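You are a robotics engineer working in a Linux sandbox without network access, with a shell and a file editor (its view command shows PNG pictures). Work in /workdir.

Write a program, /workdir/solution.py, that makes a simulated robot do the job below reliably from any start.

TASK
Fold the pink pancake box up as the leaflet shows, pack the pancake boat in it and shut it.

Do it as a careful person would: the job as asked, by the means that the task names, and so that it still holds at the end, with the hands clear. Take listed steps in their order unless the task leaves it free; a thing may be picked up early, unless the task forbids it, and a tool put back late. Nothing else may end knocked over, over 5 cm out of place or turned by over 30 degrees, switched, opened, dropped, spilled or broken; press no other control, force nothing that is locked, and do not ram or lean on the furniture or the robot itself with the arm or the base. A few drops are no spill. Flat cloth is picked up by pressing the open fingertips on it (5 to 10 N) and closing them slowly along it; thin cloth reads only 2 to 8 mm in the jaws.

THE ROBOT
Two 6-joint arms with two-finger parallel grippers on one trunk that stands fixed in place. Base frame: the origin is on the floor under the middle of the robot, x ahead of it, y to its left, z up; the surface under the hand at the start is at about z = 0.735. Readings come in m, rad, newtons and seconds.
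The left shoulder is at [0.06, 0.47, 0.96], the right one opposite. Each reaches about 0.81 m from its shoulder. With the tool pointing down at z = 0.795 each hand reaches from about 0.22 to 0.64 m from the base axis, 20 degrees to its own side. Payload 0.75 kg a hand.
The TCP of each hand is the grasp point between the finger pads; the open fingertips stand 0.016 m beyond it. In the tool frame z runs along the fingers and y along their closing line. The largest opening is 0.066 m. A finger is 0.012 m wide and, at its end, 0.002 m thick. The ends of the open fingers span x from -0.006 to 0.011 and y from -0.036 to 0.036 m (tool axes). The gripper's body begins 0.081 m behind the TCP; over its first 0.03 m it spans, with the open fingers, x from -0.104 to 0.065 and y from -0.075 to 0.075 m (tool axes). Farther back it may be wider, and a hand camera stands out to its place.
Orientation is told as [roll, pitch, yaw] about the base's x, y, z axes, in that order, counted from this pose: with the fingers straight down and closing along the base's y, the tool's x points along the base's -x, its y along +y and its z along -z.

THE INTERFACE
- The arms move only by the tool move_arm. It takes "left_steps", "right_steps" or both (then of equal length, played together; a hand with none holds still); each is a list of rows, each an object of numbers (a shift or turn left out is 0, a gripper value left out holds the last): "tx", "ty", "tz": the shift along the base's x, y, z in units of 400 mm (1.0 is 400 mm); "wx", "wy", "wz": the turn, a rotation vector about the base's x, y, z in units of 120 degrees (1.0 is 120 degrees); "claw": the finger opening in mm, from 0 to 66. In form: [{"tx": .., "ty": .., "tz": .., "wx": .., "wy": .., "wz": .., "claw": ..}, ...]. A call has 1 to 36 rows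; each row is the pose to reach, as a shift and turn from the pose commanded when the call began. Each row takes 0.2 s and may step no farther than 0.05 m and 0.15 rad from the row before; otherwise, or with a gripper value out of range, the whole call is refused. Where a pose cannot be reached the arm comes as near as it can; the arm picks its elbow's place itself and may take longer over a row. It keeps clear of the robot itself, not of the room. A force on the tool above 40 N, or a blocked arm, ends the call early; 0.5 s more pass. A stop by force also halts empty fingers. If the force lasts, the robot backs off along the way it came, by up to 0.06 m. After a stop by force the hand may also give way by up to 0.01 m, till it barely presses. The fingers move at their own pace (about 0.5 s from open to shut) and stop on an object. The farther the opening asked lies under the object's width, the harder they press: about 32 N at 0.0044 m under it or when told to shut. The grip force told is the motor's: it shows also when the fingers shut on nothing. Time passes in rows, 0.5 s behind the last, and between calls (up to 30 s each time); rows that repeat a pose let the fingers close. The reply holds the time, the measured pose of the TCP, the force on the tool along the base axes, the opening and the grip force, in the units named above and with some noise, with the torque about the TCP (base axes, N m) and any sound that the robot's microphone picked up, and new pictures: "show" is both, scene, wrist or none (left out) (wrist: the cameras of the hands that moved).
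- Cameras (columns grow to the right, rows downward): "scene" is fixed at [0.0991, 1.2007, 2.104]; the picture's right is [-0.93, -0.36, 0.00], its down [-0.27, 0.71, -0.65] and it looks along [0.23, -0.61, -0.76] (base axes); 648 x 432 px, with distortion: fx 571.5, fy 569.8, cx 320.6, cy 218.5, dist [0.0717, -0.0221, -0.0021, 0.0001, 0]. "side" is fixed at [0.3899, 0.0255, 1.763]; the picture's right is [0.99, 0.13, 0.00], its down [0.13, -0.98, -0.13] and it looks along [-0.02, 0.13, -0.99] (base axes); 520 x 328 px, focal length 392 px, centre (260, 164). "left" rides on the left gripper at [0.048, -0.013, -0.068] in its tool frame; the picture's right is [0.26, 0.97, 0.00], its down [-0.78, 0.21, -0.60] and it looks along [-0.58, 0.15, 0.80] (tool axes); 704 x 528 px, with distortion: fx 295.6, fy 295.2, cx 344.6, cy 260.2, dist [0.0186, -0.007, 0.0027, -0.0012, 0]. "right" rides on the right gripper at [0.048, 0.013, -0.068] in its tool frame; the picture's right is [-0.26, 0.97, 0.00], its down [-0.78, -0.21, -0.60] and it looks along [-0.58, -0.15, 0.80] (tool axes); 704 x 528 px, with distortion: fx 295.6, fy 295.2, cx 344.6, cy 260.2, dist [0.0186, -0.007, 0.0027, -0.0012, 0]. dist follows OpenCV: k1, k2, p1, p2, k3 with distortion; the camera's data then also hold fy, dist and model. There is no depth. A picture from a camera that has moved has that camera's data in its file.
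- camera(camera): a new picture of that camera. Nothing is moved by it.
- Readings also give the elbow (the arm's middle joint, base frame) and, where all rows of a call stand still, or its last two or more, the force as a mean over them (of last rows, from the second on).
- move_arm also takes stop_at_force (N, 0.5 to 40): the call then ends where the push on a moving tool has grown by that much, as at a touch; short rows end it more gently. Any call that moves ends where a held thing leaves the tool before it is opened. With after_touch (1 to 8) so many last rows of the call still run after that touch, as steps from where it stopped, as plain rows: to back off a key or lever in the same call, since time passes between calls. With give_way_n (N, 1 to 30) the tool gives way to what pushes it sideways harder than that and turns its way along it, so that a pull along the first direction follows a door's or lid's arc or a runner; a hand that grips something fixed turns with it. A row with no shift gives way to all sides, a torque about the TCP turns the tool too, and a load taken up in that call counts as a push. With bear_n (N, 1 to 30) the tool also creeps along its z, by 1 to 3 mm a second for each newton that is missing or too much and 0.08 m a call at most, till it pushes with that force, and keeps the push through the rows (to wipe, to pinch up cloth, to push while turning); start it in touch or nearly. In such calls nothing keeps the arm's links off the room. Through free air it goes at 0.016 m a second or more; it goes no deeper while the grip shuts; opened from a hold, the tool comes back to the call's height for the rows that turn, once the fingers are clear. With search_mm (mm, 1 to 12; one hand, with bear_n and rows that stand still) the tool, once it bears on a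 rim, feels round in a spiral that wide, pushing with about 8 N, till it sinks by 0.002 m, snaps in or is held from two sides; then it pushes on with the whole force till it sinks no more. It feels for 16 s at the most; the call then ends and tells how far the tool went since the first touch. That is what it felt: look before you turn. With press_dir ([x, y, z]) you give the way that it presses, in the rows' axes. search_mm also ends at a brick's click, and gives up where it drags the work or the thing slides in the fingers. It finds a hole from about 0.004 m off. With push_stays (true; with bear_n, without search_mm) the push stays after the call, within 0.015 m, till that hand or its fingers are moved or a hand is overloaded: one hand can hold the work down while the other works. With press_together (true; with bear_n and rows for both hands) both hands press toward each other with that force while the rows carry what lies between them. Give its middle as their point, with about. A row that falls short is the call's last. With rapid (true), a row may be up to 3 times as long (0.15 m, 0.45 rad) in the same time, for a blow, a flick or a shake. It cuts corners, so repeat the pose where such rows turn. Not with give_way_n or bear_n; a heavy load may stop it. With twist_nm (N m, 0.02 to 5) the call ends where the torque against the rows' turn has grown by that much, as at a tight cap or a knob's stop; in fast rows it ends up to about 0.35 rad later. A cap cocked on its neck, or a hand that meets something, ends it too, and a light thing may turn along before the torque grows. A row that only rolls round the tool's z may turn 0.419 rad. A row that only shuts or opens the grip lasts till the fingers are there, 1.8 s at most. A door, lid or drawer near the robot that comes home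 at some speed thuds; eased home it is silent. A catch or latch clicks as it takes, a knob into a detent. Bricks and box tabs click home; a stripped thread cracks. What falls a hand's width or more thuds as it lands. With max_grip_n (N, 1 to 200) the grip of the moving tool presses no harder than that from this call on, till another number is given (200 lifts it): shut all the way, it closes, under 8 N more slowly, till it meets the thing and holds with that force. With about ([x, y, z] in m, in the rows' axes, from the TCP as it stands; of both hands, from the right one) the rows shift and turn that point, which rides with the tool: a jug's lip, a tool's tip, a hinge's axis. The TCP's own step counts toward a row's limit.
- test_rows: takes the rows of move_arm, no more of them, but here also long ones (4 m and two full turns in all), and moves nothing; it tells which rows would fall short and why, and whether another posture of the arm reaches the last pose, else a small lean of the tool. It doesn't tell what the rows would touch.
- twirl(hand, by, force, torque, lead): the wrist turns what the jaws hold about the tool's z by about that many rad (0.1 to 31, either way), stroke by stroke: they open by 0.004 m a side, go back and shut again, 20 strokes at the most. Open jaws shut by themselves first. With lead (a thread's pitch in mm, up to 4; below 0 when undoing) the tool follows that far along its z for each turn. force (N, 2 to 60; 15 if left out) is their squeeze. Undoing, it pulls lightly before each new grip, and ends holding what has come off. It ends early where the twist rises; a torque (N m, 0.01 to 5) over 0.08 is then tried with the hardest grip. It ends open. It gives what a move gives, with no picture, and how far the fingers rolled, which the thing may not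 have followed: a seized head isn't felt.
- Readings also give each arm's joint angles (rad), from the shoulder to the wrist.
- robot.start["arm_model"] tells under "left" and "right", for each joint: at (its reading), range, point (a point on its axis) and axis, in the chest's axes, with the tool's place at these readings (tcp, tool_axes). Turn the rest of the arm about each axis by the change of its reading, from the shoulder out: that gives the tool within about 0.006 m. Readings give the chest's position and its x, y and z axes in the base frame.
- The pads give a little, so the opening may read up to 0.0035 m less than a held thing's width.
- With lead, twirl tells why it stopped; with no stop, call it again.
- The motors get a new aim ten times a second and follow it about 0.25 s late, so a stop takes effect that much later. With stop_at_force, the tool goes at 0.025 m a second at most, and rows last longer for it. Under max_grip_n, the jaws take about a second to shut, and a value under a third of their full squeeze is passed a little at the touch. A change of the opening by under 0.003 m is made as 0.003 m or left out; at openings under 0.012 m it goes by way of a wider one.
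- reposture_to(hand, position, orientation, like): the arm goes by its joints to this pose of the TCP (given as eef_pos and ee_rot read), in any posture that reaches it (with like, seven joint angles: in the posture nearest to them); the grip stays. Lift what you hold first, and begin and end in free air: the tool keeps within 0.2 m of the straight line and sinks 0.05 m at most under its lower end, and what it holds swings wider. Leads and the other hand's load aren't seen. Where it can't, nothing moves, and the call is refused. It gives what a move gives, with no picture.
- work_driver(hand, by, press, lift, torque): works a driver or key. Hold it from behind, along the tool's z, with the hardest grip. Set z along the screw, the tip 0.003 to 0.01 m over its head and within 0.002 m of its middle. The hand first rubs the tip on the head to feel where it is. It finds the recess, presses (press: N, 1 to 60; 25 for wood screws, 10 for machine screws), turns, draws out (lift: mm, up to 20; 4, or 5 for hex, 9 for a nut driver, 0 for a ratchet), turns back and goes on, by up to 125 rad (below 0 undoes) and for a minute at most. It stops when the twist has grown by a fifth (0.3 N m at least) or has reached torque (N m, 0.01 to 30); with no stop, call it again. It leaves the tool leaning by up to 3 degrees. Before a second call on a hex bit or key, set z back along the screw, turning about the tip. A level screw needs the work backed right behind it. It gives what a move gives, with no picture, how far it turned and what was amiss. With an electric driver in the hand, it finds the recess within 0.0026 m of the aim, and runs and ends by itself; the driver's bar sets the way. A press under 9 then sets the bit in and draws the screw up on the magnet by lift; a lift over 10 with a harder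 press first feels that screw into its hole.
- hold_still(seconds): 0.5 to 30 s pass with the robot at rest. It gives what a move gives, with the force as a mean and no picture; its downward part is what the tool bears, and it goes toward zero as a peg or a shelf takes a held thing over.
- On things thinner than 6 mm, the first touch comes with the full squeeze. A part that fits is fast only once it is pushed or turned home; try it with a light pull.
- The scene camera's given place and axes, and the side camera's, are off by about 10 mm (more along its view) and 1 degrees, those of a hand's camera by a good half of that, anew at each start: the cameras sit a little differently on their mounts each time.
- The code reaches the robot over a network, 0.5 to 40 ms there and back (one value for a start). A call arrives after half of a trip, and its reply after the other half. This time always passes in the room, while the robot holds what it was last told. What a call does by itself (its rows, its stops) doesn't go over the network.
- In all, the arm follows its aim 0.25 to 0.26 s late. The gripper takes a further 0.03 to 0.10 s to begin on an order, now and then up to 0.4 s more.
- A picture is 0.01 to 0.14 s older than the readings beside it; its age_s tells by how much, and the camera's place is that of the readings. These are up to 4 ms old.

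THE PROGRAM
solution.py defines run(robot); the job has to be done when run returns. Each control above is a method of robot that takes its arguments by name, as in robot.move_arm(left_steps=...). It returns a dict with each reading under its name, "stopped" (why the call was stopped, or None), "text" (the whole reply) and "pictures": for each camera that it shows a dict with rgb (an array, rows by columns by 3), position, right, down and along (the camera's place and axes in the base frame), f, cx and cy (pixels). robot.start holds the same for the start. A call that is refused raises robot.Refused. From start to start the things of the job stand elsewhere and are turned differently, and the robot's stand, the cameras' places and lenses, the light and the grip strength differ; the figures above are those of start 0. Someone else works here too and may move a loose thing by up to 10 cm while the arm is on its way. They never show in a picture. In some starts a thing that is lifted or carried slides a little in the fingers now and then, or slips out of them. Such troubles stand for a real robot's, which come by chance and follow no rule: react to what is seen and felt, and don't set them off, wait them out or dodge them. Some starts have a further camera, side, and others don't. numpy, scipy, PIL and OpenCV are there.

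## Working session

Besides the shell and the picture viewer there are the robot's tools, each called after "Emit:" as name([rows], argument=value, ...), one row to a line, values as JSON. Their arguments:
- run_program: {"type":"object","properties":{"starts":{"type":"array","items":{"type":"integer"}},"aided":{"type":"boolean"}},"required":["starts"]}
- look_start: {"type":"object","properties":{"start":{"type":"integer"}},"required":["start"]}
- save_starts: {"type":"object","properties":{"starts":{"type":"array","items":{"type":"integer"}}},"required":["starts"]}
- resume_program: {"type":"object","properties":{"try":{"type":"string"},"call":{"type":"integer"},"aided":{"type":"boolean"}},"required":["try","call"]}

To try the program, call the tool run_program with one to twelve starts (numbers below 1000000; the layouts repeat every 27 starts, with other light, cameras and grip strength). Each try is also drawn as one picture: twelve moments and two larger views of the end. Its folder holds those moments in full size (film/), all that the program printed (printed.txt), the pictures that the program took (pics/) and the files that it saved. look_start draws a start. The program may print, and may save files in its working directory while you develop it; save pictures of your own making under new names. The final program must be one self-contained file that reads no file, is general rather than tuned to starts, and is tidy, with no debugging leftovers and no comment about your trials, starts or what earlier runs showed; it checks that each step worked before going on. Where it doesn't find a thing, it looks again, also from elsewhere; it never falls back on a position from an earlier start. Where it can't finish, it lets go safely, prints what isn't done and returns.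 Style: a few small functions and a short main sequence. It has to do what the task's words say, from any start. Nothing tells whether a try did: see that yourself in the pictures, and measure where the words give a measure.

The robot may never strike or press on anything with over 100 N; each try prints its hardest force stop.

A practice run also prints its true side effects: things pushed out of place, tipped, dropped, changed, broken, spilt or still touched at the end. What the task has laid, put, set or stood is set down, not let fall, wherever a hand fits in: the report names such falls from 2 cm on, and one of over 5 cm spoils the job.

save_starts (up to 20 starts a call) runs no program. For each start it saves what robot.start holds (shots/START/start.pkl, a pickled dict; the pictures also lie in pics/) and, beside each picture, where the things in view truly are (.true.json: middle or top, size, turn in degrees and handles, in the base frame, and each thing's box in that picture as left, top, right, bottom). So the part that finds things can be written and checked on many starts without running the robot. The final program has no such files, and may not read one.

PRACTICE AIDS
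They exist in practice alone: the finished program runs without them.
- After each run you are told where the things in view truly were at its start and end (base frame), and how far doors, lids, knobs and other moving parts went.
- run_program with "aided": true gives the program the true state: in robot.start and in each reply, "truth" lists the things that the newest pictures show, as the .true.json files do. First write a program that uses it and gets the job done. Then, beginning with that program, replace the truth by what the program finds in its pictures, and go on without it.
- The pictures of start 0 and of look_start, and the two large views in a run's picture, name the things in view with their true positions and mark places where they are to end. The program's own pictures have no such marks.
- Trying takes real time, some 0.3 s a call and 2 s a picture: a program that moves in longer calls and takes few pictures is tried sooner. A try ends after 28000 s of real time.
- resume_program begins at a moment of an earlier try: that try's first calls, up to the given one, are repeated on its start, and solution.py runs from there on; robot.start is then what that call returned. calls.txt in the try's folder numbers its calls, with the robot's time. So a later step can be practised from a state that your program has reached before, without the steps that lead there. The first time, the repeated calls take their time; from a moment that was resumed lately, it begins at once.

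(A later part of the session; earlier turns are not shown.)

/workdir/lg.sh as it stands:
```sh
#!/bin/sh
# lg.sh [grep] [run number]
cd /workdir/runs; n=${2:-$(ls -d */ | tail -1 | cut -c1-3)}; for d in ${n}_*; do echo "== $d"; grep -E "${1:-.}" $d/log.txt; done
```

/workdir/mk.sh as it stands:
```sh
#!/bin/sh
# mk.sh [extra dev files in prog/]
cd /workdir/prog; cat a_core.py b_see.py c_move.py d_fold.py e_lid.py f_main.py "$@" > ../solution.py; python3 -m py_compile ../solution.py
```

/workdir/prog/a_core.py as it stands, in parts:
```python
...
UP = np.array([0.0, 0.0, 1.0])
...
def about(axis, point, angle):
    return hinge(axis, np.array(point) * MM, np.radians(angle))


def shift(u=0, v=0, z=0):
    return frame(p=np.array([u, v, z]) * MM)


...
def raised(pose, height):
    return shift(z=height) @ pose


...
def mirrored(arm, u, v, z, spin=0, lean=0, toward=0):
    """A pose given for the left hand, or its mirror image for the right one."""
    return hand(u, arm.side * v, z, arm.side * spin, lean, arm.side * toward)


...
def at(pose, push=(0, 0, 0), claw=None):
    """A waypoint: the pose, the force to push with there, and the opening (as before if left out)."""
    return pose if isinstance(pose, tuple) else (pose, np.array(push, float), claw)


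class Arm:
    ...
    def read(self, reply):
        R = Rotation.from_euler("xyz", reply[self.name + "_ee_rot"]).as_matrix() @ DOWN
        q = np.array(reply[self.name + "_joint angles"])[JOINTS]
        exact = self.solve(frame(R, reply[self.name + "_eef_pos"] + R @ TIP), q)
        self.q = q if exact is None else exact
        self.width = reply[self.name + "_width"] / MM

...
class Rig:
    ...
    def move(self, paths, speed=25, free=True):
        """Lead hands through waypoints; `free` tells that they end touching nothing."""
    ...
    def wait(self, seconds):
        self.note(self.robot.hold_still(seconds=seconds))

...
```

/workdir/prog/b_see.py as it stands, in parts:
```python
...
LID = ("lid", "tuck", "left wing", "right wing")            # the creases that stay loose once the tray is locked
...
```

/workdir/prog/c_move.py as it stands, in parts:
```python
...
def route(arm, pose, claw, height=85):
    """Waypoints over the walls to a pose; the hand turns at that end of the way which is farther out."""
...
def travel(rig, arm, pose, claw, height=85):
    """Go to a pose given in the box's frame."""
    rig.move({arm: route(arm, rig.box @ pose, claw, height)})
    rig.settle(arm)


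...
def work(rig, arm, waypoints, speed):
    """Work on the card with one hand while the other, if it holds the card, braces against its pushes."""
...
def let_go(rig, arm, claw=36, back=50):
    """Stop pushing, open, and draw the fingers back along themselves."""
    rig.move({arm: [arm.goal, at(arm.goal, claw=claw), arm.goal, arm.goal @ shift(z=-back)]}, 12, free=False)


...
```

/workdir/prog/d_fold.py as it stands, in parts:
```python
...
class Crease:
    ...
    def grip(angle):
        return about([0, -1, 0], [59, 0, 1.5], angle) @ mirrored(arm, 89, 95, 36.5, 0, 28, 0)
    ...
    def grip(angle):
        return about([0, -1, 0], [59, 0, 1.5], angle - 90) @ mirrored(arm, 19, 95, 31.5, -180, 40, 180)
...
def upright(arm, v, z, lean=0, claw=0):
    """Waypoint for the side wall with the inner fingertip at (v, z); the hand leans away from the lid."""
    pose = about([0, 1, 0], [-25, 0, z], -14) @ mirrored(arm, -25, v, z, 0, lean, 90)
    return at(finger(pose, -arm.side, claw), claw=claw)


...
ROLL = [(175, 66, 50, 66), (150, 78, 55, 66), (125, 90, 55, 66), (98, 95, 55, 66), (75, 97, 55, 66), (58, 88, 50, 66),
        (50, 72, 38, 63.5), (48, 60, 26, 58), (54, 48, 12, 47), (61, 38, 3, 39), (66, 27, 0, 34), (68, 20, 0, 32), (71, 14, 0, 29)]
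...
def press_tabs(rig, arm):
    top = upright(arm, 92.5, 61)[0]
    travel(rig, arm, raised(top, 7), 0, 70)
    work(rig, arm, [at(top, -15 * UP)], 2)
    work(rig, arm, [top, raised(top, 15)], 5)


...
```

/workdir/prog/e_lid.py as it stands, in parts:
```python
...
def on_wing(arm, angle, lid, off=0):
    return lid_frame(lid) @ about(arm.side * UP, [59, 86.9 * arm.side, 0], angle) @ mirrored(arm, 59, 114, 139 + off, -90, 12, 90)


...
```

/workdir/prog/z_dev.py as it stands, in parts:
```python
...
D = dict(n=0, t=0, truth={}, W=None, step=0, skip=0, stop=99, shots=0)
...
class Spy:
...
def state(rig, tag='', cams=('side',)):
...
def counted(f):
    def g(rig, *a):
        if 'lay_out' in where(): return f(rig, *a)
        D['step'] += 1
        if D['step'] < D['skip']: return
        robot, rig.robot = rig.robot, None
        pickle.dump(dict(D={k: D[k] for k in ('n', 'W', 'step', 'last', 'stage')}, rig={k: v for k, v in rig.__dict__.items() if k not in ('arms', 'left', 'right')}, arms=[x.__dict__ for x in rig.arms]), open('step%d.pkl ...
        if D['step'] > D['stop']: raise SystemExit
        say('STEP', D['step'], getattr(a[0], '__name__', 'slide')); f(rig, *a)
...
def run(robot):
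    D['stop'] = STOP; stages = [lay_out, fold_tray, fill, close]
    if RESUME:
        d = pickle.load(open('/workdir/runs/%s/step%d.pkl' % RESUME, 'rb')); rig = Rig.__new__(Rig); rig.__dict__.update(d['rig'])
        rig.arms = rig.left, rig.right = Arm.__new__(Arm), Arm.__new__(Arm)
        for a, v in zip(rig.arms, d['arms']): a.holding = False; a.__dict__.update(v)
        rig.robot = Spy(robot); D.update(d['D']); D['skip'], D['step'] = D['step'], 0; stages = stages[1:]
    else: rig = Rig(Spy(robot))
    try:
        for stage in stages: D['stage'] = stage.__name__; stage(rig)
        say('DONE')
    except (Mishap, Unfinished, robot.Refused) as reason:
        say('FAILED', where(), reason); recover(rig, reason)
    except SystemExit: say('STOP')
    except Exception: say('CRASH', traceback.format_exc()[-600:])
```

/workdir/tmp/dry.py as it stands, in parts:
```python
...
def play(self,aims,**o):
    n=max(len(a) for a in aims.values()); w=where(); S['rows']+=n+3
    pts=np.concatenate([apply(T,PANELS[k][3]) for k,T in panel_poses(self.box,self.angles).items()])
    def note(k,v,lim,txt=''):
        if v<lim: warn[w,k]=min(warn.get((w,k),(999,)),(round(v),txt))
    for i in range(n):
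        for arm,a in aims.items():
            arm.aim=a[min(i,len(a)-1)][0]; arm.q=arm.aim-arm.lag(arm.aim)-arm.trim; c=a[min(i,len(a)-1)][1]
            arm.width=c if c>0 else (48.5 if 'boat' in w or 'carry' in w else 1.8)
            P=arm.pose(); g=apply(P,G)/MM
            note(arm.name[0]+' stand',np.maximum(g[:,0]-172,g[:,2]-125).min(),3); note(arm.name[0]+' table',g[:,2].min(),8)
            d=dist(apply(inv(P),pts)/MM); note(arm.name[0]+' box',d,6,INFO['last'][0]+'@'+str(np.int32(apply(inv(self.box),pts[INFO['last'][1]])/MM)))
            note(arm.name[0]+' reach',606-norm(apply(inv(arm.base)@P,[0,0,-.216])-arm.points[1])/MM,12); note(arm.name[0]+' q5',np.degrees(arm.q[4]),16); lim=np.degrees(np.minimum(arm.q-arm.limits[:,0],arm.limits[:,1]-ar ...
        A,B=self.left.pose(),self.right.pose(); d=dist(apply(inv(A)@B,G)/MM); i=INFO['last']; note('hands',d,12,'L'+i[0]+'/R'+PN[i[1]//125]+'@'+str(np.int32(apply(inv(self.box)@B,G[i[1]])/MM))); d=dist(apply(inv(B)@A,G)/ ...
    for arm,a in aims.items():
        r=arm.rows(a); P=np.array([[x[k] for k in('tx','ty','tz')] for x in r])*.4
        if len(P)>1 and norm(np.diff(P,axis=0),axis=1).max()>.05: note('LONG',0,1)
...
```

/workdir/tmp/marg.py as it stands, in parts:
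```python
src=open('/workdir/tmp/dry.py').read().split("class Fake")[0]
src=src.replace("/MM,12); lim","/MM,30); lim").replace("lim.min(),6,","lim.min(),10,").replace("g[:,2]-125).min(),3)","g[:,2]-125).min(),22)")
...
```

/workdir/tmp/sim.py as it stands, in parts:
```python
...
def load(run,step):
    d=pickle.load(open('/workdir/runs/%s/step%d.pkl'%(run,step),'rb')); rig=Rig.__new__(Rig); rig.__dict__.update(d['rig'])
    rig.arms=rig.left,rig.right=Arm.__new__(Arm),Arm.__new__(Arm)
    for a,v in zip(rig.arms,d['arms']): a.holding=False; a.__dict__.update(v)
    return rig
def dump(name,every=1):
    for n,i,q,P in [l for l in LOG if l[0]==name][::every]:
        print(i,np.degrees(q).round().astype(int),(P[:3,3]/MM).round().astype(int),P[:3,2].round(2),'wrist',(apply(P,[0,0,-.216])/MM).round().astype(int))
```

```bash
cd /workdir && cat > tmp/t1.py <<'E'
exec(open('/workdir/tmp/sim.py').read())
rig=load('058_start21',12)
print(rig.box[:3,3], rig.angles)
arm=rig.left
def swung(arm, share):
    angle = np.interp(share, [0.3, 1], [rig.angles.get(arm.name + " wing", 0), 91])
    return on_wing(arm, angle, np.interp(share, [0, 0.3], [rig.angles["lid"], 0]))
print(np.degrees(arm.q), arm.goal[:3,3])
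rig.move({arm: route(arm, rig.box @ swung(arm, 0) @ shift(z=-30), 60, 170)})
dump('left')
print(np.degrees(rig.right.q), rig.right.goal[:3,3])
print(np.degrees(arm.limits))
E
python3 tmp/t1.py; ls runs/060_start21 runs/058_start21 | head -60
```

```text
[0.37514144 0.00271599 0.        ] {'lid': np.float64(-17.282072614837826), 'back': np.float64(87.78239130558308), 'left front ear': np.float64(90.72824057950085), 'front': np.float64(87.16280188235534), 'right back ear': np.float64(90.0), 'left back ear': np.float64(90.16250624375614), 'right front ear': np.float64(86.68604415360161), 'right wall': np.float64(91.24914639726713), 'right rim': np.float64(89.88493024528161), 'right lining': np.float64(90.0), 'left wall': np.float64(89.66358223472875), 'left rim': np.float64(89.56843761194604), 'left lining': np.float64(90.0)}
[ 40.77231875  10.55790703 110.85952276  22.62259736  46.92637847 -66.6613272 ] [0.345      0.15265186 0.15      ]
0 [ 41   7 108  21  51 -64] [347 147 184] [ 0.02 -0.36 -0.93] wrist [343 226 386]
1 [ 41   7 108  21  51 -64] [347 147 184] [ 0.02 -0.36 -0.93] wrist [343 226 386]
2 [ 40  11 104  22  57 -64] [348 149 175] [-0.07 -0.32 -0.95] wrist [363 218 379]
3 [ 39  14 100  22  63 -63] [348 149 175] [-0.14 -0.28 -0.95] wrist [378 211 380]
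4 [ 39  17  96  22  69 -63] [348 149 175] [-0.22 -0.25 -0.94] wrist [394 203 379]
5 [ 38  20  91  23  75 -62] [348 149 175] [-0.29 -0.21 -0.93] wrist [410 196 376]
6 [ 37  24  86  22  78 -62] [369 145 175] [-0.29 -0.21 -0.93] wrist [430 191 376]
7 [ 36  27  80  22  80 -62] [389 140 175] [-0.29 -0.21 -0.94] wrist [451 186 377]
8 [ 35  31  73  22  83 -62] [409 135 175] [-0.28 -0.21 -0.94] wrist [471 181 377]
9 [ 34  35  66  22  86 -62] [430 130 175] [-0.28 -0.21 -0.94] wrist [491 176 377]
10 [ 33  40  58  21  90 -61] [450 125 175] [-0.28 -0.21 -0.94] wrist [511 171 377]
11 [ 33  45  48  21  94 -61] [470 120 175] [-0.28 -0.21 -0.94] wrist [532 166 377]
12 [ 33  45  49  21  93 -61] [468 122 166] [-0.29 -0.2  -0.93] wrist [531 166 368]
13 [ 33  46  50  21  93 -61] [468 122 164] [-0.29 -0.2  -0.93] wrist [531 166 366]
14 [ 33  46  50  21  93 -61] [468 122 163] [-0.29 -0.2  -0.93] wrist [531 166 365]
[ 40.86513533  12.06197042 108.36769071  22.02398543  50.23676963 -62.35501193] [ 0.345      -0.14734814  0.15      ]
[[-175.00021824  175.00021824]
 [-103.99986123   69.9999727 ]
 [   2.00019566  178.00022526]
 [-175.00021824  175.00021824]
 [-105.00024554  125.99972169]
 [-175.00021824  175.00021824]]
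runs/058_start21:
boat031.pkl
boat033.pkl
boat035.pkl
boat037.pkl
boat056.pkl
boat346.pkl
boat348.pkl
boat366.pkl
calls.txt
film
film.png
log.txt
pics
printed.txt
see059.pkl
see064.pkl
see069.pkl
see074.pkl
see079.pkl
see107.pkl
see128.pkl
see152.pkl
see171.pkl
see176.pkl
see203.pkl
see213.pkl
see224.pkl
see231.pkl
see244.pkl
see253.pkl
see263.pkl
see288.pkl
see295.pkl
see306.pkl
see329.pkl
see335.pkl
see344.pkl
see370.pkl
see392.pkl
see407.pkl
see422.pkl
solution.py
step1.pkl
step10.pkl
step11.pkl
step12.pkl
step2.pkl
step3.pkl
step4.pkl
step5.pkl
step6.pkl
step7.pkl
step8.pkl
step9.pkl

runs/060_start21:
calls.txt
film
film.png
```

```bash
cd /workdir && python3 - <<'E'
s=open('prog/z_dev.py').read()
s=s.replace("        if D['step'] < D['skip']: return\n","        if D['step'] < D['skip']: return\n        if D['step'] == D['skip']: rig.angles = {k: v if k in LID or D['skip'] < 10 else 90 for k, v in D['angles0'].items()}\n")
s=s.replace("rig.robot = Spy(robot); D.update(d['D']);","D['angles0'] = dict(rig.angles); rig.robot = Spy(robot); D.update(d['D']);")
open('prog/z_dev.py','w').write(s)
E
cat > prog/x.py <<'E'
RESUME, STOP = ('058_start13', 12), 13
E
./mk.sh z_dev.py x.py
```

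```text
(no output)
```

Emit:
resume_program(try="058_start13", call=387, aided=true)

```text
start 13: the program ran to its end; ended at 1079 s after 56 calls; force stops 0; side effects: none; picture: runs/061_start13/film.png
truly, at the start (base frame, m): pink pancake box middle [0.339, 0.23, 0.736], turned -124.0 degrees; pancake boat middle [0.494, -0.076, 0.753], turned -178.0 degrees; pink pancake box inside top [0.342, 0.228, 0.738], turned -124.0 degrees; pink pancake box left inner wall middle [0.446, 0.389, 0.736], turned to 0.0 degrees (shut 90.0, open 0.0); pink pancake box left wall top middle [0.428, 0.363, 0.736], turned to 0.0 degrees (shut 90.0, open 0.0); pink pancake box left outer wall middle [0.41, 0.336, 0.736], turned to -0.0 degrees (shut 90.0, open 0.0); pink pancake box right inner wall middle [0.231, 0.072, 0.736], turned to 0.0 degrees (shut 90.0, open 0.0); pink pancake box right back ear middle [0.343, 0.082, 0.736], turned to 0.0 degrees (shut 90.0, open 0.0); pink pancake box left front ear middle [0.335, 0.379, 0.736], turned to -0.0 degrees (shut 90.0, open 0.0); pink pancake box right wall top middle [0.249, 0.098, 0.736], turned to 0.0 degrees (shut 90.0, open 0.0); pink pancake box left back ear middle [0.478, 0.282, 0.736], turned to 0.0 degrees (shut 90.0, open 0.0); pink pancake box right outer wall middle [0.267, 0.125, 0.736], turned to -0.0 degrees (shut 90.0, open 0.0); pink pancake box right lid wing middle [0.424, 0.042, 0.736], turned to 0.0 degrees (shut 90.0, open 0.0); pink pancake box front wall middle [0.266, 0.28, 0.736], turned to 0.0 degrees (shut 90.0, open 0.0); pink pancake box right front ear middle [0.199, 0.179, 0.736], turned to -0.0 degrees (shut 90.0, open 0.0); pink pancake box left lid wing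 middle [0.545, 0.222, 0.736], turned to 0.0 degrees (shut 90.0, open 0.0)
truly, at the end (base frame, m): pink pancake box middle [0.371, -0.001, 0.736], turned -93.0 degrees; pancake boat middle [0.382, -0.004, 0.756], turned -93.0 degrees; pink pancake box inside top [0.375, -0.002, 0.738], turned -93.0 degrees; pink pancake box left wall top middle [0.375, 0.094, 0.795], turned to 80.4 degrees (shut 90.0, open 0.0); pink pancake box right wall top middle [0.366, -0.096, 0.795], turned to 86.3 degrees (shut 90.0, open 0.0); pink pancake box left front ear middle [0.342, 0.095, 0.765], turned to 89.5 degrees (shut 90.0, open 0.0); pink pancake box left lid wing middle [0.375, 0.086, 0.771], turned to 88.9 degrees (shut 90.0, open 0.0); pink pancake box left outer wall middle [0.375, 0.097, 0.766], turned to 89.6 degrees (shut 90.0, open 0.0); pink pancake box right lid wing middle [0.366, -0.089, 0.771], turned to 87.8 degrees (shut 90.0, open 0.0); pink pancake box right outer wall middle [0.366, -0.1, 0.766], turned to 89.6 degrees (shut 90.0, open 0.0); pink pancake box left inner wall middle [0.375, 0.09, 0.767], turned to 98.8 degrees (shut 90.0, open 0.0); pink pancake box right inner wall middle [0.366, -0.093, 0.766], turned to 94.1 degrees (shut 90.0, open 0.0); pink pancake box right front ear middle [0.333, -0.095, 0.765], turned to 89.9 degrees (shut 90.0, open 0.0); pink pancake box right back ear middle [0.398, -0.098, 0.764], turned to 90.0 degrees (shut 90.0, open 0.0); pink pancake box left back ear middle [0.407, 0.092, 0.764], turned to 89.5 degrees (shut 90.0, open 0.0); pink pancake box lid middle [0.371, -0.001, 0.792], turned to 91.0 degrees (shut 90.0, open 0.0)
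truly, parts that move: pink pancake box left inner wall turns from 90 (shut) to 0 (open) degrees: 0 at the start, 0 to 109.9 on the way, 98.8 at the end; pink pancake box left wall top turns from 90 (shut) to 0 (open) degrees: 0 at the start, -0.3 to 99.1 on the way, 80.4 at the end; pink pancake box left outer wall turns from 90 (shut) to 0 (open) degrees: -0 at the start, -0 to 90.7 on the way, 89.6 at the end; pink pancake box right inner wall turns from 90 (shut) to 0 (open) degrees: 0 at the start, 0 to 110.7 on the way, 94.1 at the end; pink pancake box right back ear turns from 90 (shut) to 0 (open) degrees: 0 at the start, 0 to 172 on the way, 90 at the end; pink pancake box left front ear turns from 90 (shut) to 0 (open) degrees: -0 at the start, -76.3 to 169.2 on the way, 89.5 at the end; pink pancake box right wall top turns from 90 (shut) to 0 (open) degrees: 0 at the start, -1.4 to 92.8 on the way, 86.3 at the end; pink pancake box left back ear turns from 90 (shut) to 0 (open) degrees: 0 at the start, 0 to 172 on the way, 89.5 at the end
```

```bash
cd /workdir && ./lg.sh
```

```text
== 061_start13
#387 0s STEP 12 tuck_wings
#410 975s see[achieve] 0.96 box 367,-2,-2.1 err -1.2,0.5,-0.3 lid=61 LG=86(88) LR=90(80) LI=90(99) RG=86(88) RR=90(81)
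#410 975s STEP 13 shut
#415 986s see[shut] 0.97 box 367,-3,-2.4 err -1.3,-1.1,-0.6 lid=61(59) LR=90(80) RR=90(81)
#427 1025s see[shut] 0.98 box 369,-4,-2.7 err -0.7,-0.7,-0.4 lid=52(51) tuck=53(53) LR=90(80)
#443 1079s see[achieve] 0.94 box 369,-2,-2.7 err -1.1,-0.1,0.1 lid=87(91) tuck=87 LR=90(80) LI=90(99)
#443 1079s DONE
```

```bash
cd /workdir && for s in 21 5 13; do echo == $s; sed -n '/STEP 8/,/STEP 11/p' runs/058_start$s/log.txt | cut -c1-220; done
```

```text
== 21
#244 563s STEP 8 fold_side
#253 582s see[fold_side] 0.97 box 381,5,2.4 err 2.5,-0.4,-0.4 TILT 1 b=92(89)
#263 622s see[fold_side] 0.96 box 378,3,0.7 err 2.0,-3.2,-1.5 RW=37 RR=-9(1) RI=5(9)
#270 646s STOPPED achieve:1193/fold_side:957/roll_side:924 stopped in row 4 (right hand): the held thing left the tool; the commanded pose is now the measured one
#283 662s SOUND heard: click, click
#288 674s see[achieve] 0.97 box 373,7,0.7 err -0.4,0.2,-0.4 RfE=89(90) RbE=90(90) RW=90(90) RR=90(80) RI=90(99)
#288 674s STEP 9 fold_side
#295 687s see[fold_side] 0.99 box 374,6,0.4 err -0.5,-1.1,-0.1 b=89(90) RR=90(81) RI=90(100)
#306 728s see[fold_side] 0.99 box 375,6,0.2 err -0.7,0.1,-0.4 LW=31 LR=-5(1) LI=10(10) RR=90(81) RI=90(99)
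#316 754s SOUND heard: click, click
#329 776s see[achieve] 0.97 box 377,6,0.1 err 1.2,0.1,-0.5 LfE=90(90) LW=92(90) LR=90(92) LI=90(88) RR=90(81) RI=90(98)
#329 776s STEP 10 set_lid_back
#335 790s see[set_lid_back] 0.99 box 376,4,-0.3 err 0.3,-2.0,-0.3 RR=90(81) RI=90(99)
#344 819s see[achieve] 0.97 box 375,3,-0.7 err -0.7,-0.7,-0.1 lid=-18(-19) RR=90(81) RI=90(99)
#344 819s STEP 11 pack
== 5
#243 538s STEP 8 fold_side
#252 557s see[fold_side] 0.98 box 374,1,3.0 err 0.4,-1.0,-0.2 b=90(89)
#264 599s see[fold_side] 0.98 box 371,2,2.0 err -0.3,-1.0,-0.6 RW=32 RR=-1(1) RI=4(10)
#280 635s SOUND heard: click, click
#285 647s see[achieve] 0.98 box 369,4,1.6 err 0.0,1.3,-0.4 RfE=90(90) RbE=90(90) RW=90(90) RR=90(86) RI=90(93)
#285 647s STEP 9 fold_side
#291 660s see[fold_side] 0.99 box 367,4,0.9 err -1.5,-0.3,-0.5 b=89(89)
#304 703s see[fold_side] 0.99 box 368,-0,-0.4 err -0.6,-0.2,-0.7 LW=1 LR=3 LI=6(4)
#304 703s RECOVER the left flap or the back wall is not raised
#313 721s see[achieve] 0.98 box 370,0,0.5 err 0.3,0.9,-0.4 LW=-13(0) LR=-27(6) LI=84(4)
#322 736s see[fold_side] 0.99 box 371,-1,-0.5 err -0.2,0.3,-0.2 b=89(89) LI=75(4)
#335 779s see[fold_side] 0.99 box 369,-2,-0.9 err -0.8,0.5,-0.6 LW=26 LR=2(11) LI=13(8)
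#354 818s RECOVER the left tabs did not click
#363 835s see[achieve] 0.97 box 371,-4,-0.6 err 1.3,0.1,-0.3 LfE=102(90) LW=93(90) LR=90(70) LI=90(108)
#370 849s see[fold_side] 0.99 box 371,-5,-1.0 err 0.6,-0.6,-0.7 b=88(89) LR=90(70) LI=90(108)
#377 873s STOPPED achieve:1193/fold_side:957/roll_side:924 stopped in row 4 (left hand): the held thing left the tool; the commanded pose is now the measured one
#388 887s SOUND heard: click, click
#393 900s see[achieve] 0.98 box 369,-9,-1.3 err 1.0,0.2,-0.4 LW=93(90) LR=90(82) LI=90(97)
#393 900s STEP 10 set_lid_back
#403 917s see[set_lid_back] 0.99 box 370,-2,-0.7 err 0.9,-0.6,-0.4
#413 947s see[achieve] 0.96 box 369,-1,-0.3 err 0.3,0.5,-0.0 lid=-18(-20)
#413 947s STEP 11 pack
== 13
#234 536s STEP 8 fold_side
#243 555s see[fold_side] 0.99 box 372,-1,2.6 err 0.6,0.2,-0.2 b=90(90)
#253 595s see[fold_side] 0.98 box 370,-0,1.0 err 0.5,-0.9,-0.7 RW=31 RR=2(1) RI=4(9)
#270 634s RECOVER the right tabs did not click
#279 652s see[achieve] 0.98 box 365,2,-0.0 err 0.7,1.0,0.0 RfE=91(90) RbE=87(90) RW=49(49) RR=66(46) RI=58(60)
#288 672s see[fold_side] 0.99 box 365,4,2.2 err -0.9,0.5,-0.1 TILT 1 b=89(89) RR=55(46) RI=48(60)
#295 696s STOPPED achieve:1193/fold_side:957/roll_side:924 stopped in row 3 (right hand): the held thing left the tool; the commanded pose is now the measured one
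#309 713s SOUND heard: click, click
#314 725s see[achieve] 0.99 box 362,6,0.4 err 0.4,0.1,-0.1 RW=89(90) RR=90(82) RI=90(97)
#314 725s STEP 9 fold_side
#321 739s see[fold_side] 0.99 box 369,1,0.1 err -1.1,0.8,-0.5 b=89(90) RR=90(82) RI=90(98)
#331 779s see[fold_side] 0.99 box 370,1,-0.7 err -1.8,0.3,-0.7 LW=30 LR=1(1) LI=7(9)
#339 805s SOUND heard: click, click
#350 827s see[achieve] 0.97 box 375,1,-0.9 err 2.3,0.3,-0.3 LfE=87(90) LW=93(90) LR=93(80) LI=90(99)
#350 827s STEP 10 set_lid_back
#356 840s see[set_lid_back] 0.99 box 374,0,-1.7 err -0.1,-0.7,-0.5 LR=93(80) RI=90(98)
#365 870s see[achieve] 0.97 box 373,-2,-2.0 err -0.8,0.7,-0.3 lid=-14(-19) LR=93(80) LI=90(99) RR=90(81)
#365 870s STEP 11 pack
```

```bash
cd /workdir && python3 - <<'E'
s=open('prog/d_fold.py').read()
s=s.replace("""    work(rig, arm, [at(top, -15 * UP)], 2)
""","""    work(rig, arm, [at(top, -15 * UP)], 2)
    rig.wait(8)
""")
open('prog/d_fold.py','w').write(s)
E
cat > prog/x.py <<'E'
RESUME, STOP = ('058_start13', 8), 9
def st(rig, arm, tag): state(rig, tag, ('scene', arm.name))
def roll_side(rig, arm):
    travel(rig, arm, upright(arm, 215, 66, 50, 66)[0], 66)
    work(rig, arm, [upright(arm, *step) for step in ROLL[:6]], 5); st(rig, arm, 'r6')
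    work(rig, arm, [upright(arm, *step) for step in ROLL[6:9]], 5); st(rig, arm, 'r9')
    work(rig, arm, [upright(arm, *step) for step in ROLL[9:]], 5); st(rig, arm, 'r13')
    work(rig, arm, [upright(arm, 82, 14, 0, 18), upright(arm, 88, 14, 0, 12)], 3); st(rig, arm, 'c12')
    rig.grip(arm, 0); st(rig, arm, 'shut')
    work(rig, arm, [at(upright(arm, 94, 14)[0], -4 * UP)], 2); st(rig, arm, 'push')
    rig.grip(arm, 0, max_grip_n=7)
    rig.wait(1); st(rig, arm, 'light')
    rig.grip(arm, 14, max_grip_n=200)
    let_go(rig, arm, 24, 58); st(rig, arm, 'off')
def press_tabs(rig, arm):
    top = upright(arm, 92.5, 61)[0]
    travel(rig, arm, raised(top, 7), 0, 70)
    work(rig, arm, [at(top, -15 * UP)], 2); st(rig, arm, 'press')
    rig.wait(8); st(rig, arm, 'pressed')
    work(rig, arm, [top, raised(top, 15)], 5); st(rig, arm, 'up')
E
./mk.sh z_dev.py x.py
```

```text
(no output)
```

Emit:
resume_program(try="058_start13", call=234, aided=true)

```text
start 13: the program ran to its end; ended at 869 s after 197 calls; force stops 0; side effects: none; picture: runs/062_start13/film.png
truly, at the start (base frame, m): pink pancake box middle [0.339, 0.23, 0.736], turned -124.0 degrees; pancake boat middle [0.494, -0.076, 0.753], turned -178.0 degrees; pink pancake box inside top [0.342, 0.228, 0.738], turned -124.0 degrees; pink pancake box left inner wall middle [0.446, 0.389, 0.736], turned to 0.0 degrees (shut 90.0, open 0.0); pink pancake box left wall top middle [0.428, 0.363, 0.736], turned to 0.0 degrees (shut 90.0, open 0.0); pink pancake box left outer wall middle [0.41, 0.336, 0.736], turned to -0.0 degrees (shut 90.0, open 0.0); pink pancake box right inner wall middle [0.231, 0.072, 0.736], turned to 0.0 degrees (shut 90.0, open 0.0); pink pancake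 box right back ear middle [0.343, 0.082, 0.736], turned to 0.0 degrees (shut 90.0, open 0.0); pink pancake box left front ear middle [0.335, 0.379, 0.736], turned to -0.0 degrees (shut 90.0, open 0.0); pink pancake box right wall top middle [0.249, 0.098, 0.736], turned to 0.0 degrees (shut 90.0, open 0.0); pink pancake box left back ear middle [0.478, 0.282, 0.736], turned to 0.0 degrees (shut 90.0, open 0.0); pink pancake box right outer wall middle [0.267, 0.125, 0.736], turned to -0.0 degrees (shut 90.0, open 0.0); pink pancake box right lid wing middle [0.424, 0.042, 0.736], turned to 0.0 degrees (shut 90.0, open 0.0); pink pancake box front wall middle [0.266, 0.28, 0.736], turned to 0.0 degrees (shut 90.0, open 0.0); pink pancake box right front ear middle [0.199, 0.179, 0.736], turned to -0.0 degrees (shut 90.0, open 0.0); pink pancake box left lid wing middle [0.545, 0.222, 0.736], turned to 0.0 degrees (shut 90.0, open 0.0)
truly, at the end (base frame, m): pink pancake box middle [0.374, 0.027, 0.736], turned -90.0 degrees; pancake boat middle [0.478, -0.261, 0.753], turned -90.0 degrees; pink pancake box inside top [0.378, 0.027, 0.738], turned -90.0 degrees; pink pancake box right lid wing middle [0.434, -0.082, 0.853], turned to -1.2 degrees (shut 90.0, open 0.0); pink pancake box left lid wing middle [0.435, 0.135, 0.853], turned to 0.2 degrees (shut 90.0, open 0.0); pink pancake box right wall top middle [0.373, -0.068, 0.795], turned to 81.0 degrees (shut 90.0, open 0.0); pink pancake box left wall top middle [0.375, 0.122, 0.795], turned to 85.1 degrees (shut 90.0, open 0.0); pink pancake box right outer wall middle [0.373, -0.071, 0.766], turned to 89.6 degrees (shut 90.0, open 0.0); pink pancake box left outer wall middle [0.375, 0.126, 0.766], turned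 to 89.5 degrees (shut 90.0, open 0.0); pink pancake box left front ear middle [0.342, 0.123, 0.764], turned to 89.7 degrees (shut 90.0, open 0.0); pink pancake box right front ear middle [0.34, -0.068, 0.764], turned to 89.6 degrees (shut 90.0, open 0.0); pink pancake box right inner wall middle [0.373, -0.064, 0.767], turned to 98.2 degrees (shut 90.0, open 0.0); pink pancake box left inner wall middle [0.374, 0.119, 0.767], turned to 94.2 degrees (shut 90.0, open 0.0); pink pancake box right back ear middle [0.406, -0.068, 0.764], turned to 89.5 degrees (shut 90.0, open 0.0); pink pancake box left back ear middle [0.408, 0.122, 0.764], turned to 89.7 degrees (shut 90.0, open 0.0); pink pancake box tuck flap middle [0.437, 0.027, 0.935], turned to -1.4 degrees (shut 90.0, open 0.0)
truly, parts that move: pink pancake box left inner wall turns from 90 (shut) to 0 (open) degrees: 0 at the start, 0 to 110.1 on the way, 94.2 at the end; pink pancake box left wall top turns from 90 (shut) to 0 (open) degrees: 0 at the start, 0 to 99 on the way, 85.1 at the end; pink pancake box left outer wall turns from 90 (shut) to 0 (open) degrees: -0 at the start, -0.1 to 90.7 on the way, 89.5 at the end; pink pancake box right inner wall turns from 90 (shut) to 0 (open) degrees: 0 at the start, 0 to 110.5 on the way, 98.2 at the end; pink pancake box right back ear turns from 90 (shut) to 0 (open) degrees: 0 at the start, 0 to 172 on the way, 89.5 at the end; pink pancake box left front ear turns from 90 (shut) to 0 (open) degrees: -0 at the start, -76.3 to 169.2 on the way, 89.7 at the end; pink pancake box right wall top turns from 90 (shut) to 0 (open) degrees: 0 at the start, -0.1 to 94.9 on the way, 81 at the end; pink pancake box left back ear turns from 90 (shut) to 0 (open) degrees: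 0 at the start, 0 to 172 on the way, 89.7 at the end
Letting go: the right tabs did not click
```

```bash
cd /workdir && ./lg.sh
```

```text
== 062_start13
#234 0s STEP 8 fold_side
#244 556s see[fold_side] 0.97 box 373,29,0.9 err 1.6,-0.9,-0.8 b=90(89)
#256 598s see[fold_side] 0.97 box 370,29,0.1 err 0.6,-1.4,-0.4 RW=30 RR=3(1) RI=5(10)
#261 613s r6 moved -2,1,0.4 t0 RR=34 LbE=92 RI=23 RW=91 RfE=100 LfE=101 RbE=109 b=89 |l [22 95 34] e[0 2 2] F[1 -2 24] w1.8 |r [-15 -84 62] e[4 -4 -2] F[-4 -6 3] w65.6
#264 617s r9 moved -2,1,-0.1 t0 RR=84 RbE=103 f=85 |l [21 95 34] e[0 2 2] F[2 -2 24] w1.8 |r [-20 -75 45] e[4 2 2] F[-2 -4 4] w46.2
#267 620s r13 moved -2,1,-0.1 t0 RfE=90 RI=63 RR=95 RbE=91 |l [21 95 34] e[0 2 2] F[2 -2 25] w1.8 |r [-24 -84 15] e[1 2 1] F[1 3 4] w28.8
#270 622s c12 moved -2,1,-0.1 t0 RI=105 RR=70 |l [21 95 34] e[0 2 2] F[2 -1 23] w1.8 |r [-24 -91 16] e[1 3 2] F[3 7 0] w12.4
#273 623s shut moved -2,2,-0.1 t0 RI=110 |l [22 95 34] e[0 2 2] F[1 0 24] w1.8 |r [-24 -93 16] e[1 1 2] F[3 7 0] w8.4
#276 624s push moved -2,2,-0.1 t0 |l [22 95 34] e[0 2 2] F[3 -2 24] w1.8 |r [-24 -93 16] e[1 1 2] F[3 7 3] w8.4
#280 627s light moved -2,2,-0.1 t0 |l [22 95 34] e[0 2 2] F[1 -1 24] w1.8 |r [-24 -93 16] e[1 1 2] F[5 8 0] w8.4
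#284 631s off moved -3,2,-0.1 t0 RI=64 RR=51 RW=52 |l [21 95 33] e[0 2 2] F[2 0 24] w1.8 |r [-39 -94 68] e[0 0 -2] F[3 5 -4] w23.6
#291 637s press moved -3,2,-0.1 t0 RI=66 RR=54 |l [21 95 33] e[0 2 2] F[3 -2 21] w1.8 |r [-27 -94 61] e[-2 -1 0] F[-2 -2 25] w0.0
#294 646s pressed moved -3,2,-0.1 t0 RfE=96 |l [21 95 33] e[0 2 2] F[1 -1 24] w1.8 |r [-27 -93 61] e[-2 -1 0] F[0 1 25] w0.0
#297 648s up moved -3,2,-0.1 t0 RI=64 RR=51 |l [21 95 33] e[0 2 2] F[0 -2 24] w1.8 |r [-24 -92 77] e[1 1 1] F[1 2 -5] w0.0
#297 648s RECOVER the right tabs did not click
#306 665s see[achieve] 0.99 box 365,31,-0.6 err -0.5,-0.1,0.0 RbE=96(91) RW=50(49) RR=66(47) RI=59(60)
#315 686s see[fold_side] 0.98 box 364,34,0.9 err 0.1,0.5,-0.2 TILT 1 b=89(89) RI=51(60)
#322 702s r6 moved -2,1,-0.4 t0 RR=47 RI=60 RW=81 |l [22 94 31] e[0 3 0] F[3 -2 21] w1.8 |r [-17 -83 62] e[2 -4 -1] F[-4 -5 3] w66.0
#325 706s r9 moved -4,2,-1.5 t0 RI=68 RR=56 f=89 |l [22 94 31] e[0 3 0] F[2 -1 23] w1.8 |r [-21 -79 41] e[3 -2 -2] F[-3 -6 1] w47.2
#328 709s r13 moved -3,2,-0.4 t0 RR=60 RI=86 RW=87 RfE=89 |l [23 95 31] e[1 4 0] F[2 -1 24] w1.8 |r [-1 -86 36] e[24 0 22] F[-1 -9 22] w29.2
#329 711s STOPPED achieve:1200/fold_side:964/roll_side:1392 stopped in row 4 (right hand): the held thing left the tool; the commanded pose is now the measured one
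#334 715s c12 moved -3,3,-1.0 t0 RR=68 RI=104 RW=89 LfE=99 |l [22 96 31] e[0 5 -1] F[2 0 24] w1.8 |r [-4 -91 36] e[21 3 22] F[4 2 10] w13.2
#337 716s shut moved -3,3,-1.0 t0 RR=78 |l [22 96 31] e[0 5 -1] F[0 1 25] w1.8 |r [-5 -92 36] e[20 2 22] F[3 -2 11] w8.6
#340 717s push moved -3,3,-1.0 t0 |l [22 96 30] e[0 5 -1] F[2 0 24] w1.8 |r [-5 -92 36] e[20 2 22] F[2 -6 28] w8.6
#344 720s light moved -3,3,-1.0 t0 |l [23 96 30] e[1 5 -1] F[2 1 25] w1.8 |r [-4 -92 36] e[21 2 22] F[0 -7 29] w9.2
#348 724s off moved -3,3,-1.0 t0 RI=101 |l [22 96 30] e[0 5 -1] F[0 0 24] w1.8 |r [-40 -95 69] e[-1 -1 -2] F[3 7 -3] w24.4
#351 728s SOUND heard: click, click
#353 728s press moved -3,3,-1.0 t0 RR=81 RI=99 |l [22 96 30] e[0 5 -1] F[3 -1 23] w1.8 |r [-27 -94 62] e[-2 -1 1] F[0 0 25] w0.0
#356 737s pressed moved -3,3,-1.0 t0 |l [22 96 30] e[0 5 -1] F[1 0 25] w1.8 |r [-27 -94 62] e[-2 -1 1] F[0 -1 26] w0.0
#359 739s up moved -3,3,-1.0 t0 |l [22 96 30] e[0 5 -1] F[0 0 25] w1.8 |r [-26 -91 76] e[-1 1 0] F[0 0 -5] w0.0
#363 749s see[achieve] 0.99 box 360,36,-0.7 err 0.3,0.4,-0.1 RfE=90(90) RW=90(90) RR=90(81) RI=90(99)
#363 749s STEP 9 fold_side
#371 764s see[fold_side] 0.99 box 369,28,-0.5 err -1.3,-0.0,-0.5 b=89(90) RR=90(81) RI=90(100)
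#381 805s see[fold_side] 0.99 box 370,27,-1.0 err -1.1,0.1,-0.4 LW=27 LR=6(4) LI=8(9) RR=90(81) RI=90(99)
#388 821s r6 moved 1,-0,0.4 t0 LR=36 LI=22 LW=91 LbE=99 |l [-15 84 62] e[3 5 -2] F[0 4 -4] w65.8 |r [-22 -96 24] e[-1 -1 -1] F[0 -2 8] w8.4
#391 825s r9 moved 1,-0,0.4 t0 LR=87 |l [-21 76 45] e[3 -1 2] F[-2 6 2] w47.2 |r [-22 -96 24] e[-1 -1 -1] F[-1 -1 8] w8.4
#394 827s r13 moved 1,-0,0.4 t0 LfE=94 LI=59 LR=99 LbE=93 |l [-23 85 16] e[2 -1 2] F[0 -1 7] w27.2 |r [-22 -96 24] e[-1 -1 -1] F[0 -2 8] w8.4
#395 830s STOPPED achieve:1200/fold_side:964/roll_side:1392 stopped in row 4 (left hand): the held thing left the tool; the commanded pose is now the measured one
#400 832s c12 moved 2,-1,0.4 t0 LfE=90 LI=109 LR=70 LbE=90 |l [-23 93 18] e[2 -1 4] F[0 0 -3] w11.8 |r [-22 -96 24] e[0 -2 -1] F[1 2 9] w8.4
#403 834s shut moved 2,-1,0.4 t0 |l [-23 94 18] e[2 0 4] F[3 -4 0] w8.2 |r [-22 -96 24] e[0 -2 -1] F[1 1 8] w8.4
#406 835s push moved 2,-1,0.4 t0 |l [-23 94 18] e[2 0 4] F[-5 8 16] w8.2 |r [-22 -96 24] e[0 -2 -1] F[1 2 7] w8.4
#407 836s SOUND heard: click, click
#410 837s light moved 2,-1,0.4 t0 LI=100 LR=80 |l [-23 94 16] e[2 0 2] F[-4 7 12] w8.8 |r [-22 -96 24] e[0 -2 -1] F[2 1 8] w8.4
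#414 842s off moved 2,-1,0.4 t0 |l [-39 93 69] e[0 -1 -2] F[3 -6 -4] w23.8 |r [-22 -96 24] e[0 -2 -1] F[1 0 8] w8.4
#421 848s press moved 2,-1,0.4 t0 LR=82 LI=97 |l [-26 94 62] e[-1 1 1] F[-3 4 24] w0.0 |r [-22 -96 24] e[0 -2 -1] F[1 0 6] w8.4
#424 857s pressed moved 2,-1,0.4 t0 LR=85 LI=95 |l [-26 94 62] e[-1 1 1] F[-1 4 25] w0.0 |r [-21 -96 24] e[0 -2 -1] F[0 -1 8] w8.4
#427 859s up moved 2,-1,0.4 t0 |l [-25 91 76] e[0 -1 0] F[-1 0 -5] w0.0 |r [-22 -96 24] e[0 -2 -1] F[-1 -1 9] w8.4
#431 869s see[achieve] 0.97 box 373,26,-0.6 err -0.0,0.4,0.0 LfE=90(90) LW=91(90) LR=90(85) LI=90(94) RR=90(81) RI=90(98)
#431 869s STOP
```

```bash
cd /workdir && ls runs/062_start13/pics | grep png | sed -n 1,200p | tr '\n' ' '; cat lp.sh; cat tmp/mont.py
```

```text
279_right.png 289_right.png 303_right.png 307_scene.png 308_right.png 310_scene.png 311_right.png 313_scene.png 314_right.png 316_scene.png 317_right.png 319_scene.png 320_right.png 322_scene.png 323_right.png 326_scene.png 327_right.png 330_scene.png 331_right.png 337_scene.png 338_right.png 340_scene.png 341_right.png 343_scene.png 344_right.png 352_left.png 353_right.png 363_right.png 369_scene.png 370_right.png 372_scene.png 373_right.png 375_scene.png 376_right.png 381_scene.png 382_right.png 384_scene.png 385_right.png 387_scene.png 388_right.png 391_scene.png 392_right.png 395_scene.png 396_right.png 400_scene.png 401_right.png 403_scene.png 404_right.png 406_scene.png 407_right.png 410_left.png 411_right.png 419_left.png 430_left.png 437_scene.png 438_left.png 440_scene.png 441_left.png 443_scene.png 444_left.png 449_scene.png 450_left.png 452_scene.png 453_left.png 455_scene.png 456_left.png 459_scene.png 460_left.png 463_scene.png 464_left.png 470_scene.png 471_left.png 473_scene.png 474_left.png 476_scene.png 477_left.png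 480_left.png 481_right.png #!/bin/bash
# lp.sh n cols scale : montage of last n pictures of the newest run
cd /workdir/runs; d=$(ls -dt */ | head -1); python3 ../tmp/mont.py ../tmp/a.png ${2:-2} ${3:-0.8} $(ls $d/pics/*.png | tail -${1:-4})
import sys,cv2,numpy as np
def mont(files,out,cols=3,scale=1.0):
    ims=[cv2.imread(f) for f in files]
    h=max(i.shape[0] for i in ims); w=max(i.shape[1] for i in ims)
    rows=(len(ims)+cols-1)//cols
    M=np.zeros((rows*h,cols*w,3),np.uint8)
    for k,(i,f) in enumerate(zip(ims,files)):
        r,c=divmod(k,cols)
        M[r*h:r*h+i.shape[0],c*w:c*w+i.shape[1]]=i
        cv2.putText(M,'/'.join(f.split('/')[-3:]),(c*w+3,r*h+14),0,0.5,(0,255,255),1)
    if scale!=1: M=cv2.resize(M,None,fx=scale,fy=scale,interpolation=cv2.INTER_AREA if scale<1 else cv2.INTER_CUBIC)
    cv2.imwrite(out,M)
if __name__=='__main__':
    mont(sys.argv[4:],sys.argv[1],int(sys.argv[2]),float(sys.argv[3]))
```

```bash
cd /workdir/runs/062_start13/pics && python3 ../../../tmp/mont.py ../../../tmp/a.png 2 0.9 314_right.png 376_right.png 375_scene.png 382_right.png
```

```text
(no output)
```

View /workdir/tmp/a.png

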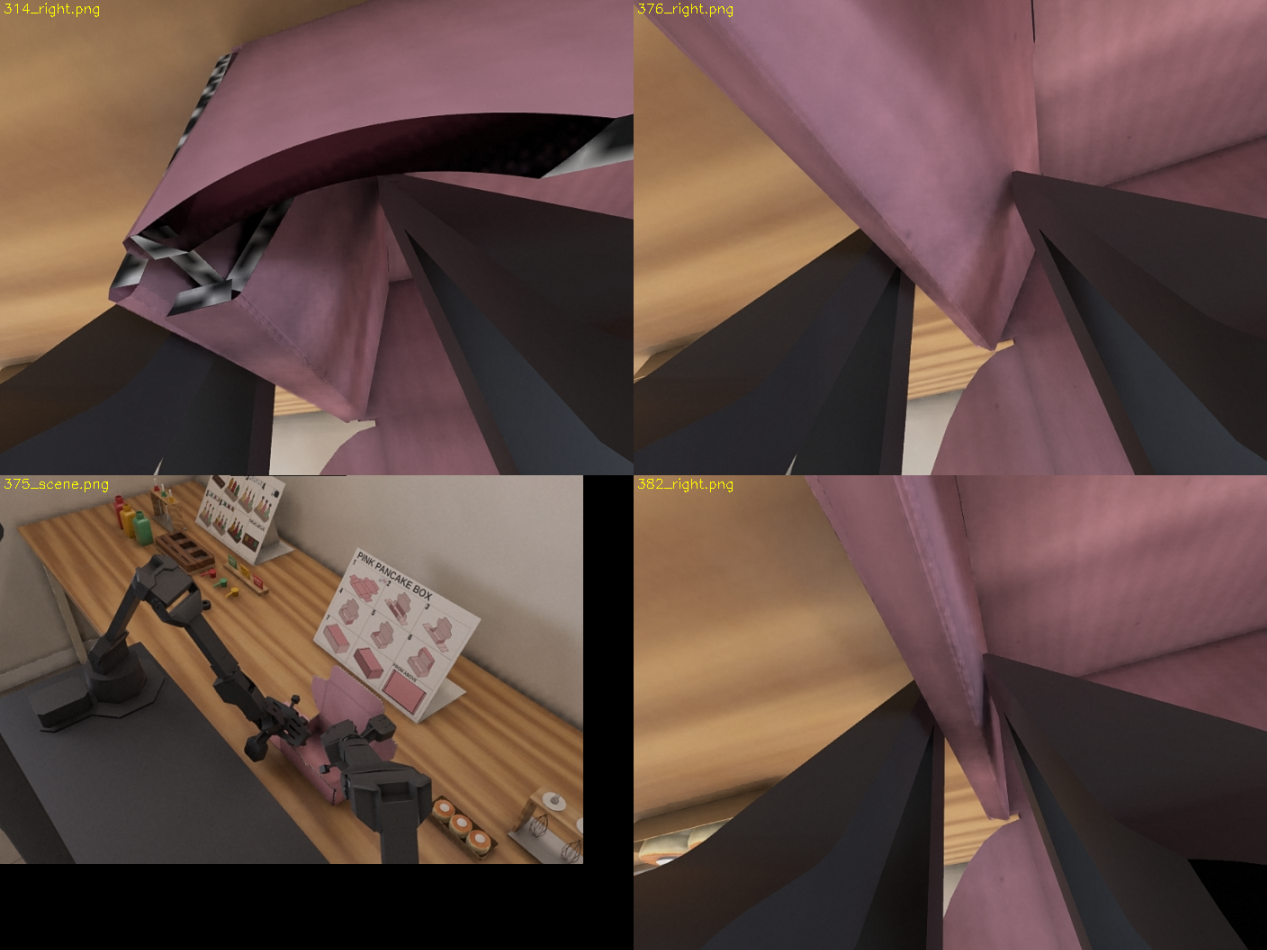

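```bash
cd /workdir && python3 - <<'E'
s=open('prog/d_fold.py').read()
s=s.replace("pose = about([0, 1, 0], [-25, 0, z], -14) @ mirrored(arm, -25, v, z, 0, lean, 90)","pose = about([0, 1, 0], [-10, 0, z], -25) @ mirrored(arm, -10, v, z, 0, lean, 90)")
s=s.replace("""    work(rig, arm, [at(upright(arm, 94, 14)[0], -4 * UP)], 2)
    rig.grip(arm, 0, max_grip_n=7)
    rig.wait(1)
""","""    work(rig, arm, [upright(arm, 94, 14)], 2)
    rig.grip(arm, 0, max_grip_n=7)
    work(rig, arm, [at(upright(arm, 94, 10)[0], -10 * UP)], 2)
    rig.wait(1)
""")
s=s.replace("top = upright(arm, 92.5, 61)[0]","top = mirrored(arm, -20, 91, 61, -90, 15, 180)")
open('prog/d_fold.py','w').write(s)
s=open('tmp/dry.py').read()
s=s.replace("note(arm.name[0]+' box',d,6,","note(arm.name[0]+' box',d,int(os.environ.get('BOX',6)),").replace("note('hands',d,12,","note('hands',d,int(os.environ.get('HANDS',12)),")
open('tmp/dry.py','w').write(s)
E
BOX=16 HANDS=22 python3 tmp/dry.py 10 | tr ';' '\n'
```

```text
Letting go: the left hand finds no way to [0.355 0.12  0.068]
Not done: fold tray, fill, close
Letting go: the left hand finds no way to [0.345 0.179 0.15 ]
10 624s fold_back_ear/hold r box 3 knuckle@[ 65 -84  54]
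 fold_back_ear/prise r box 3 knuckle@[ 65 -84  54]
 fold_back_ear/overfold r box 3 knuckle@[ 65 -84  54]
 fold_back_ear/leave r box 3 knuckle@[ 65 -84  54]
 fold_tray/bend_back l stand -3 
 slide/drag r box 2 knuckle@[ 62 -84  68]
 fold_tray/fold_front l box 13 rail@[178  86  80]
 fold_front/hold l box 6 rail@[62 84 68]
 fold_front/overfold l box 6 rail@[62 84 68]
 fold_front/leave l box 6 rail@[62 84 68]
 fold_front_ear/pinch l box 13 knuckle@[-54  95  59]
 pinch/grip l box 13 knuckle@[-54  95  59]
 fold_tray/fold_front_ear l box 13 knuckle@[-54  95  59]
 fold_tray/fold_front_ear l q5 14 
 fold_tray/fold_front_ear hands 8 Lhousing/Rhousing@[-103   -6  170]
 fold_front_ear/let_go l box 13 knuckle@[-68  94  58]
 fold_front_ear/let_go l q5 14 
 fold_front_ear/pinch r box 13 knuckle@[-38 -90  58]
 pinch/grip r box 7 knuckle@[-46 -98  61]
 fold_tray/fold_front_ear r box 13 knuckle@[-68 -94  58]
 fold_front_ear/let_go r box 13 knuckle@[-68 -94  58]
 fold_side/hold_back l box 1 knuckle@[-38  90  58]
 lift_side/prise l box 1 knuckle@[-38  90  58]
 fold_side/lift_side l box 1 knuckle@[-38  90  58]
 fold_side/roll_side r box -4 knuckle@[  -5 -199   66]
 fold_side/roll_side r q5 2 
 roll_side/grip r box -4 knuckle@[-47 -92  58]
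 roll_side/let_go r box -4 knuckle@[-47 -92  58]
 fold_side/let_go l box 1 knuckle@[-38  90  58]
 fold_side/let_go hands 13 Lrail/Rhousing@[-67  15 171]
 fold_tray/inspect hands 6 Lrail/Rhousing@[-67  15 180]
 hold_side/pinch r box 7 knuckle@[-46 -98  61]
 fold_side/hold_side r box 7 knuckle@[-46 -98  61]
 lift_side/prise r box 7 knuckle@[-46 -98  61]
 fold_side/lift_side r box 7 knuckle@[-46 -98  61]
 fold_side/roll_side l box -4 knuckle@[ -5 199  66]
 fold_side/roll_side l q5 -36 
 roll_side/grip l box -2 knuckle@[-49  94  56]
 roll_side/grip l q5 -33 
 roll_side/let_go l box -2 knuckle@[-49  94  56]
 roll_side/let_go l q5 -39 
 recover/grip l q5 -47 
 recover/let_go l q5 -54 
 recover/leave l q5 -54 
 recover/grip r box 7 knuckle@[-46 -98  61]
 recover/let_go r box 7 knuckle@[-46 -98  61]
```

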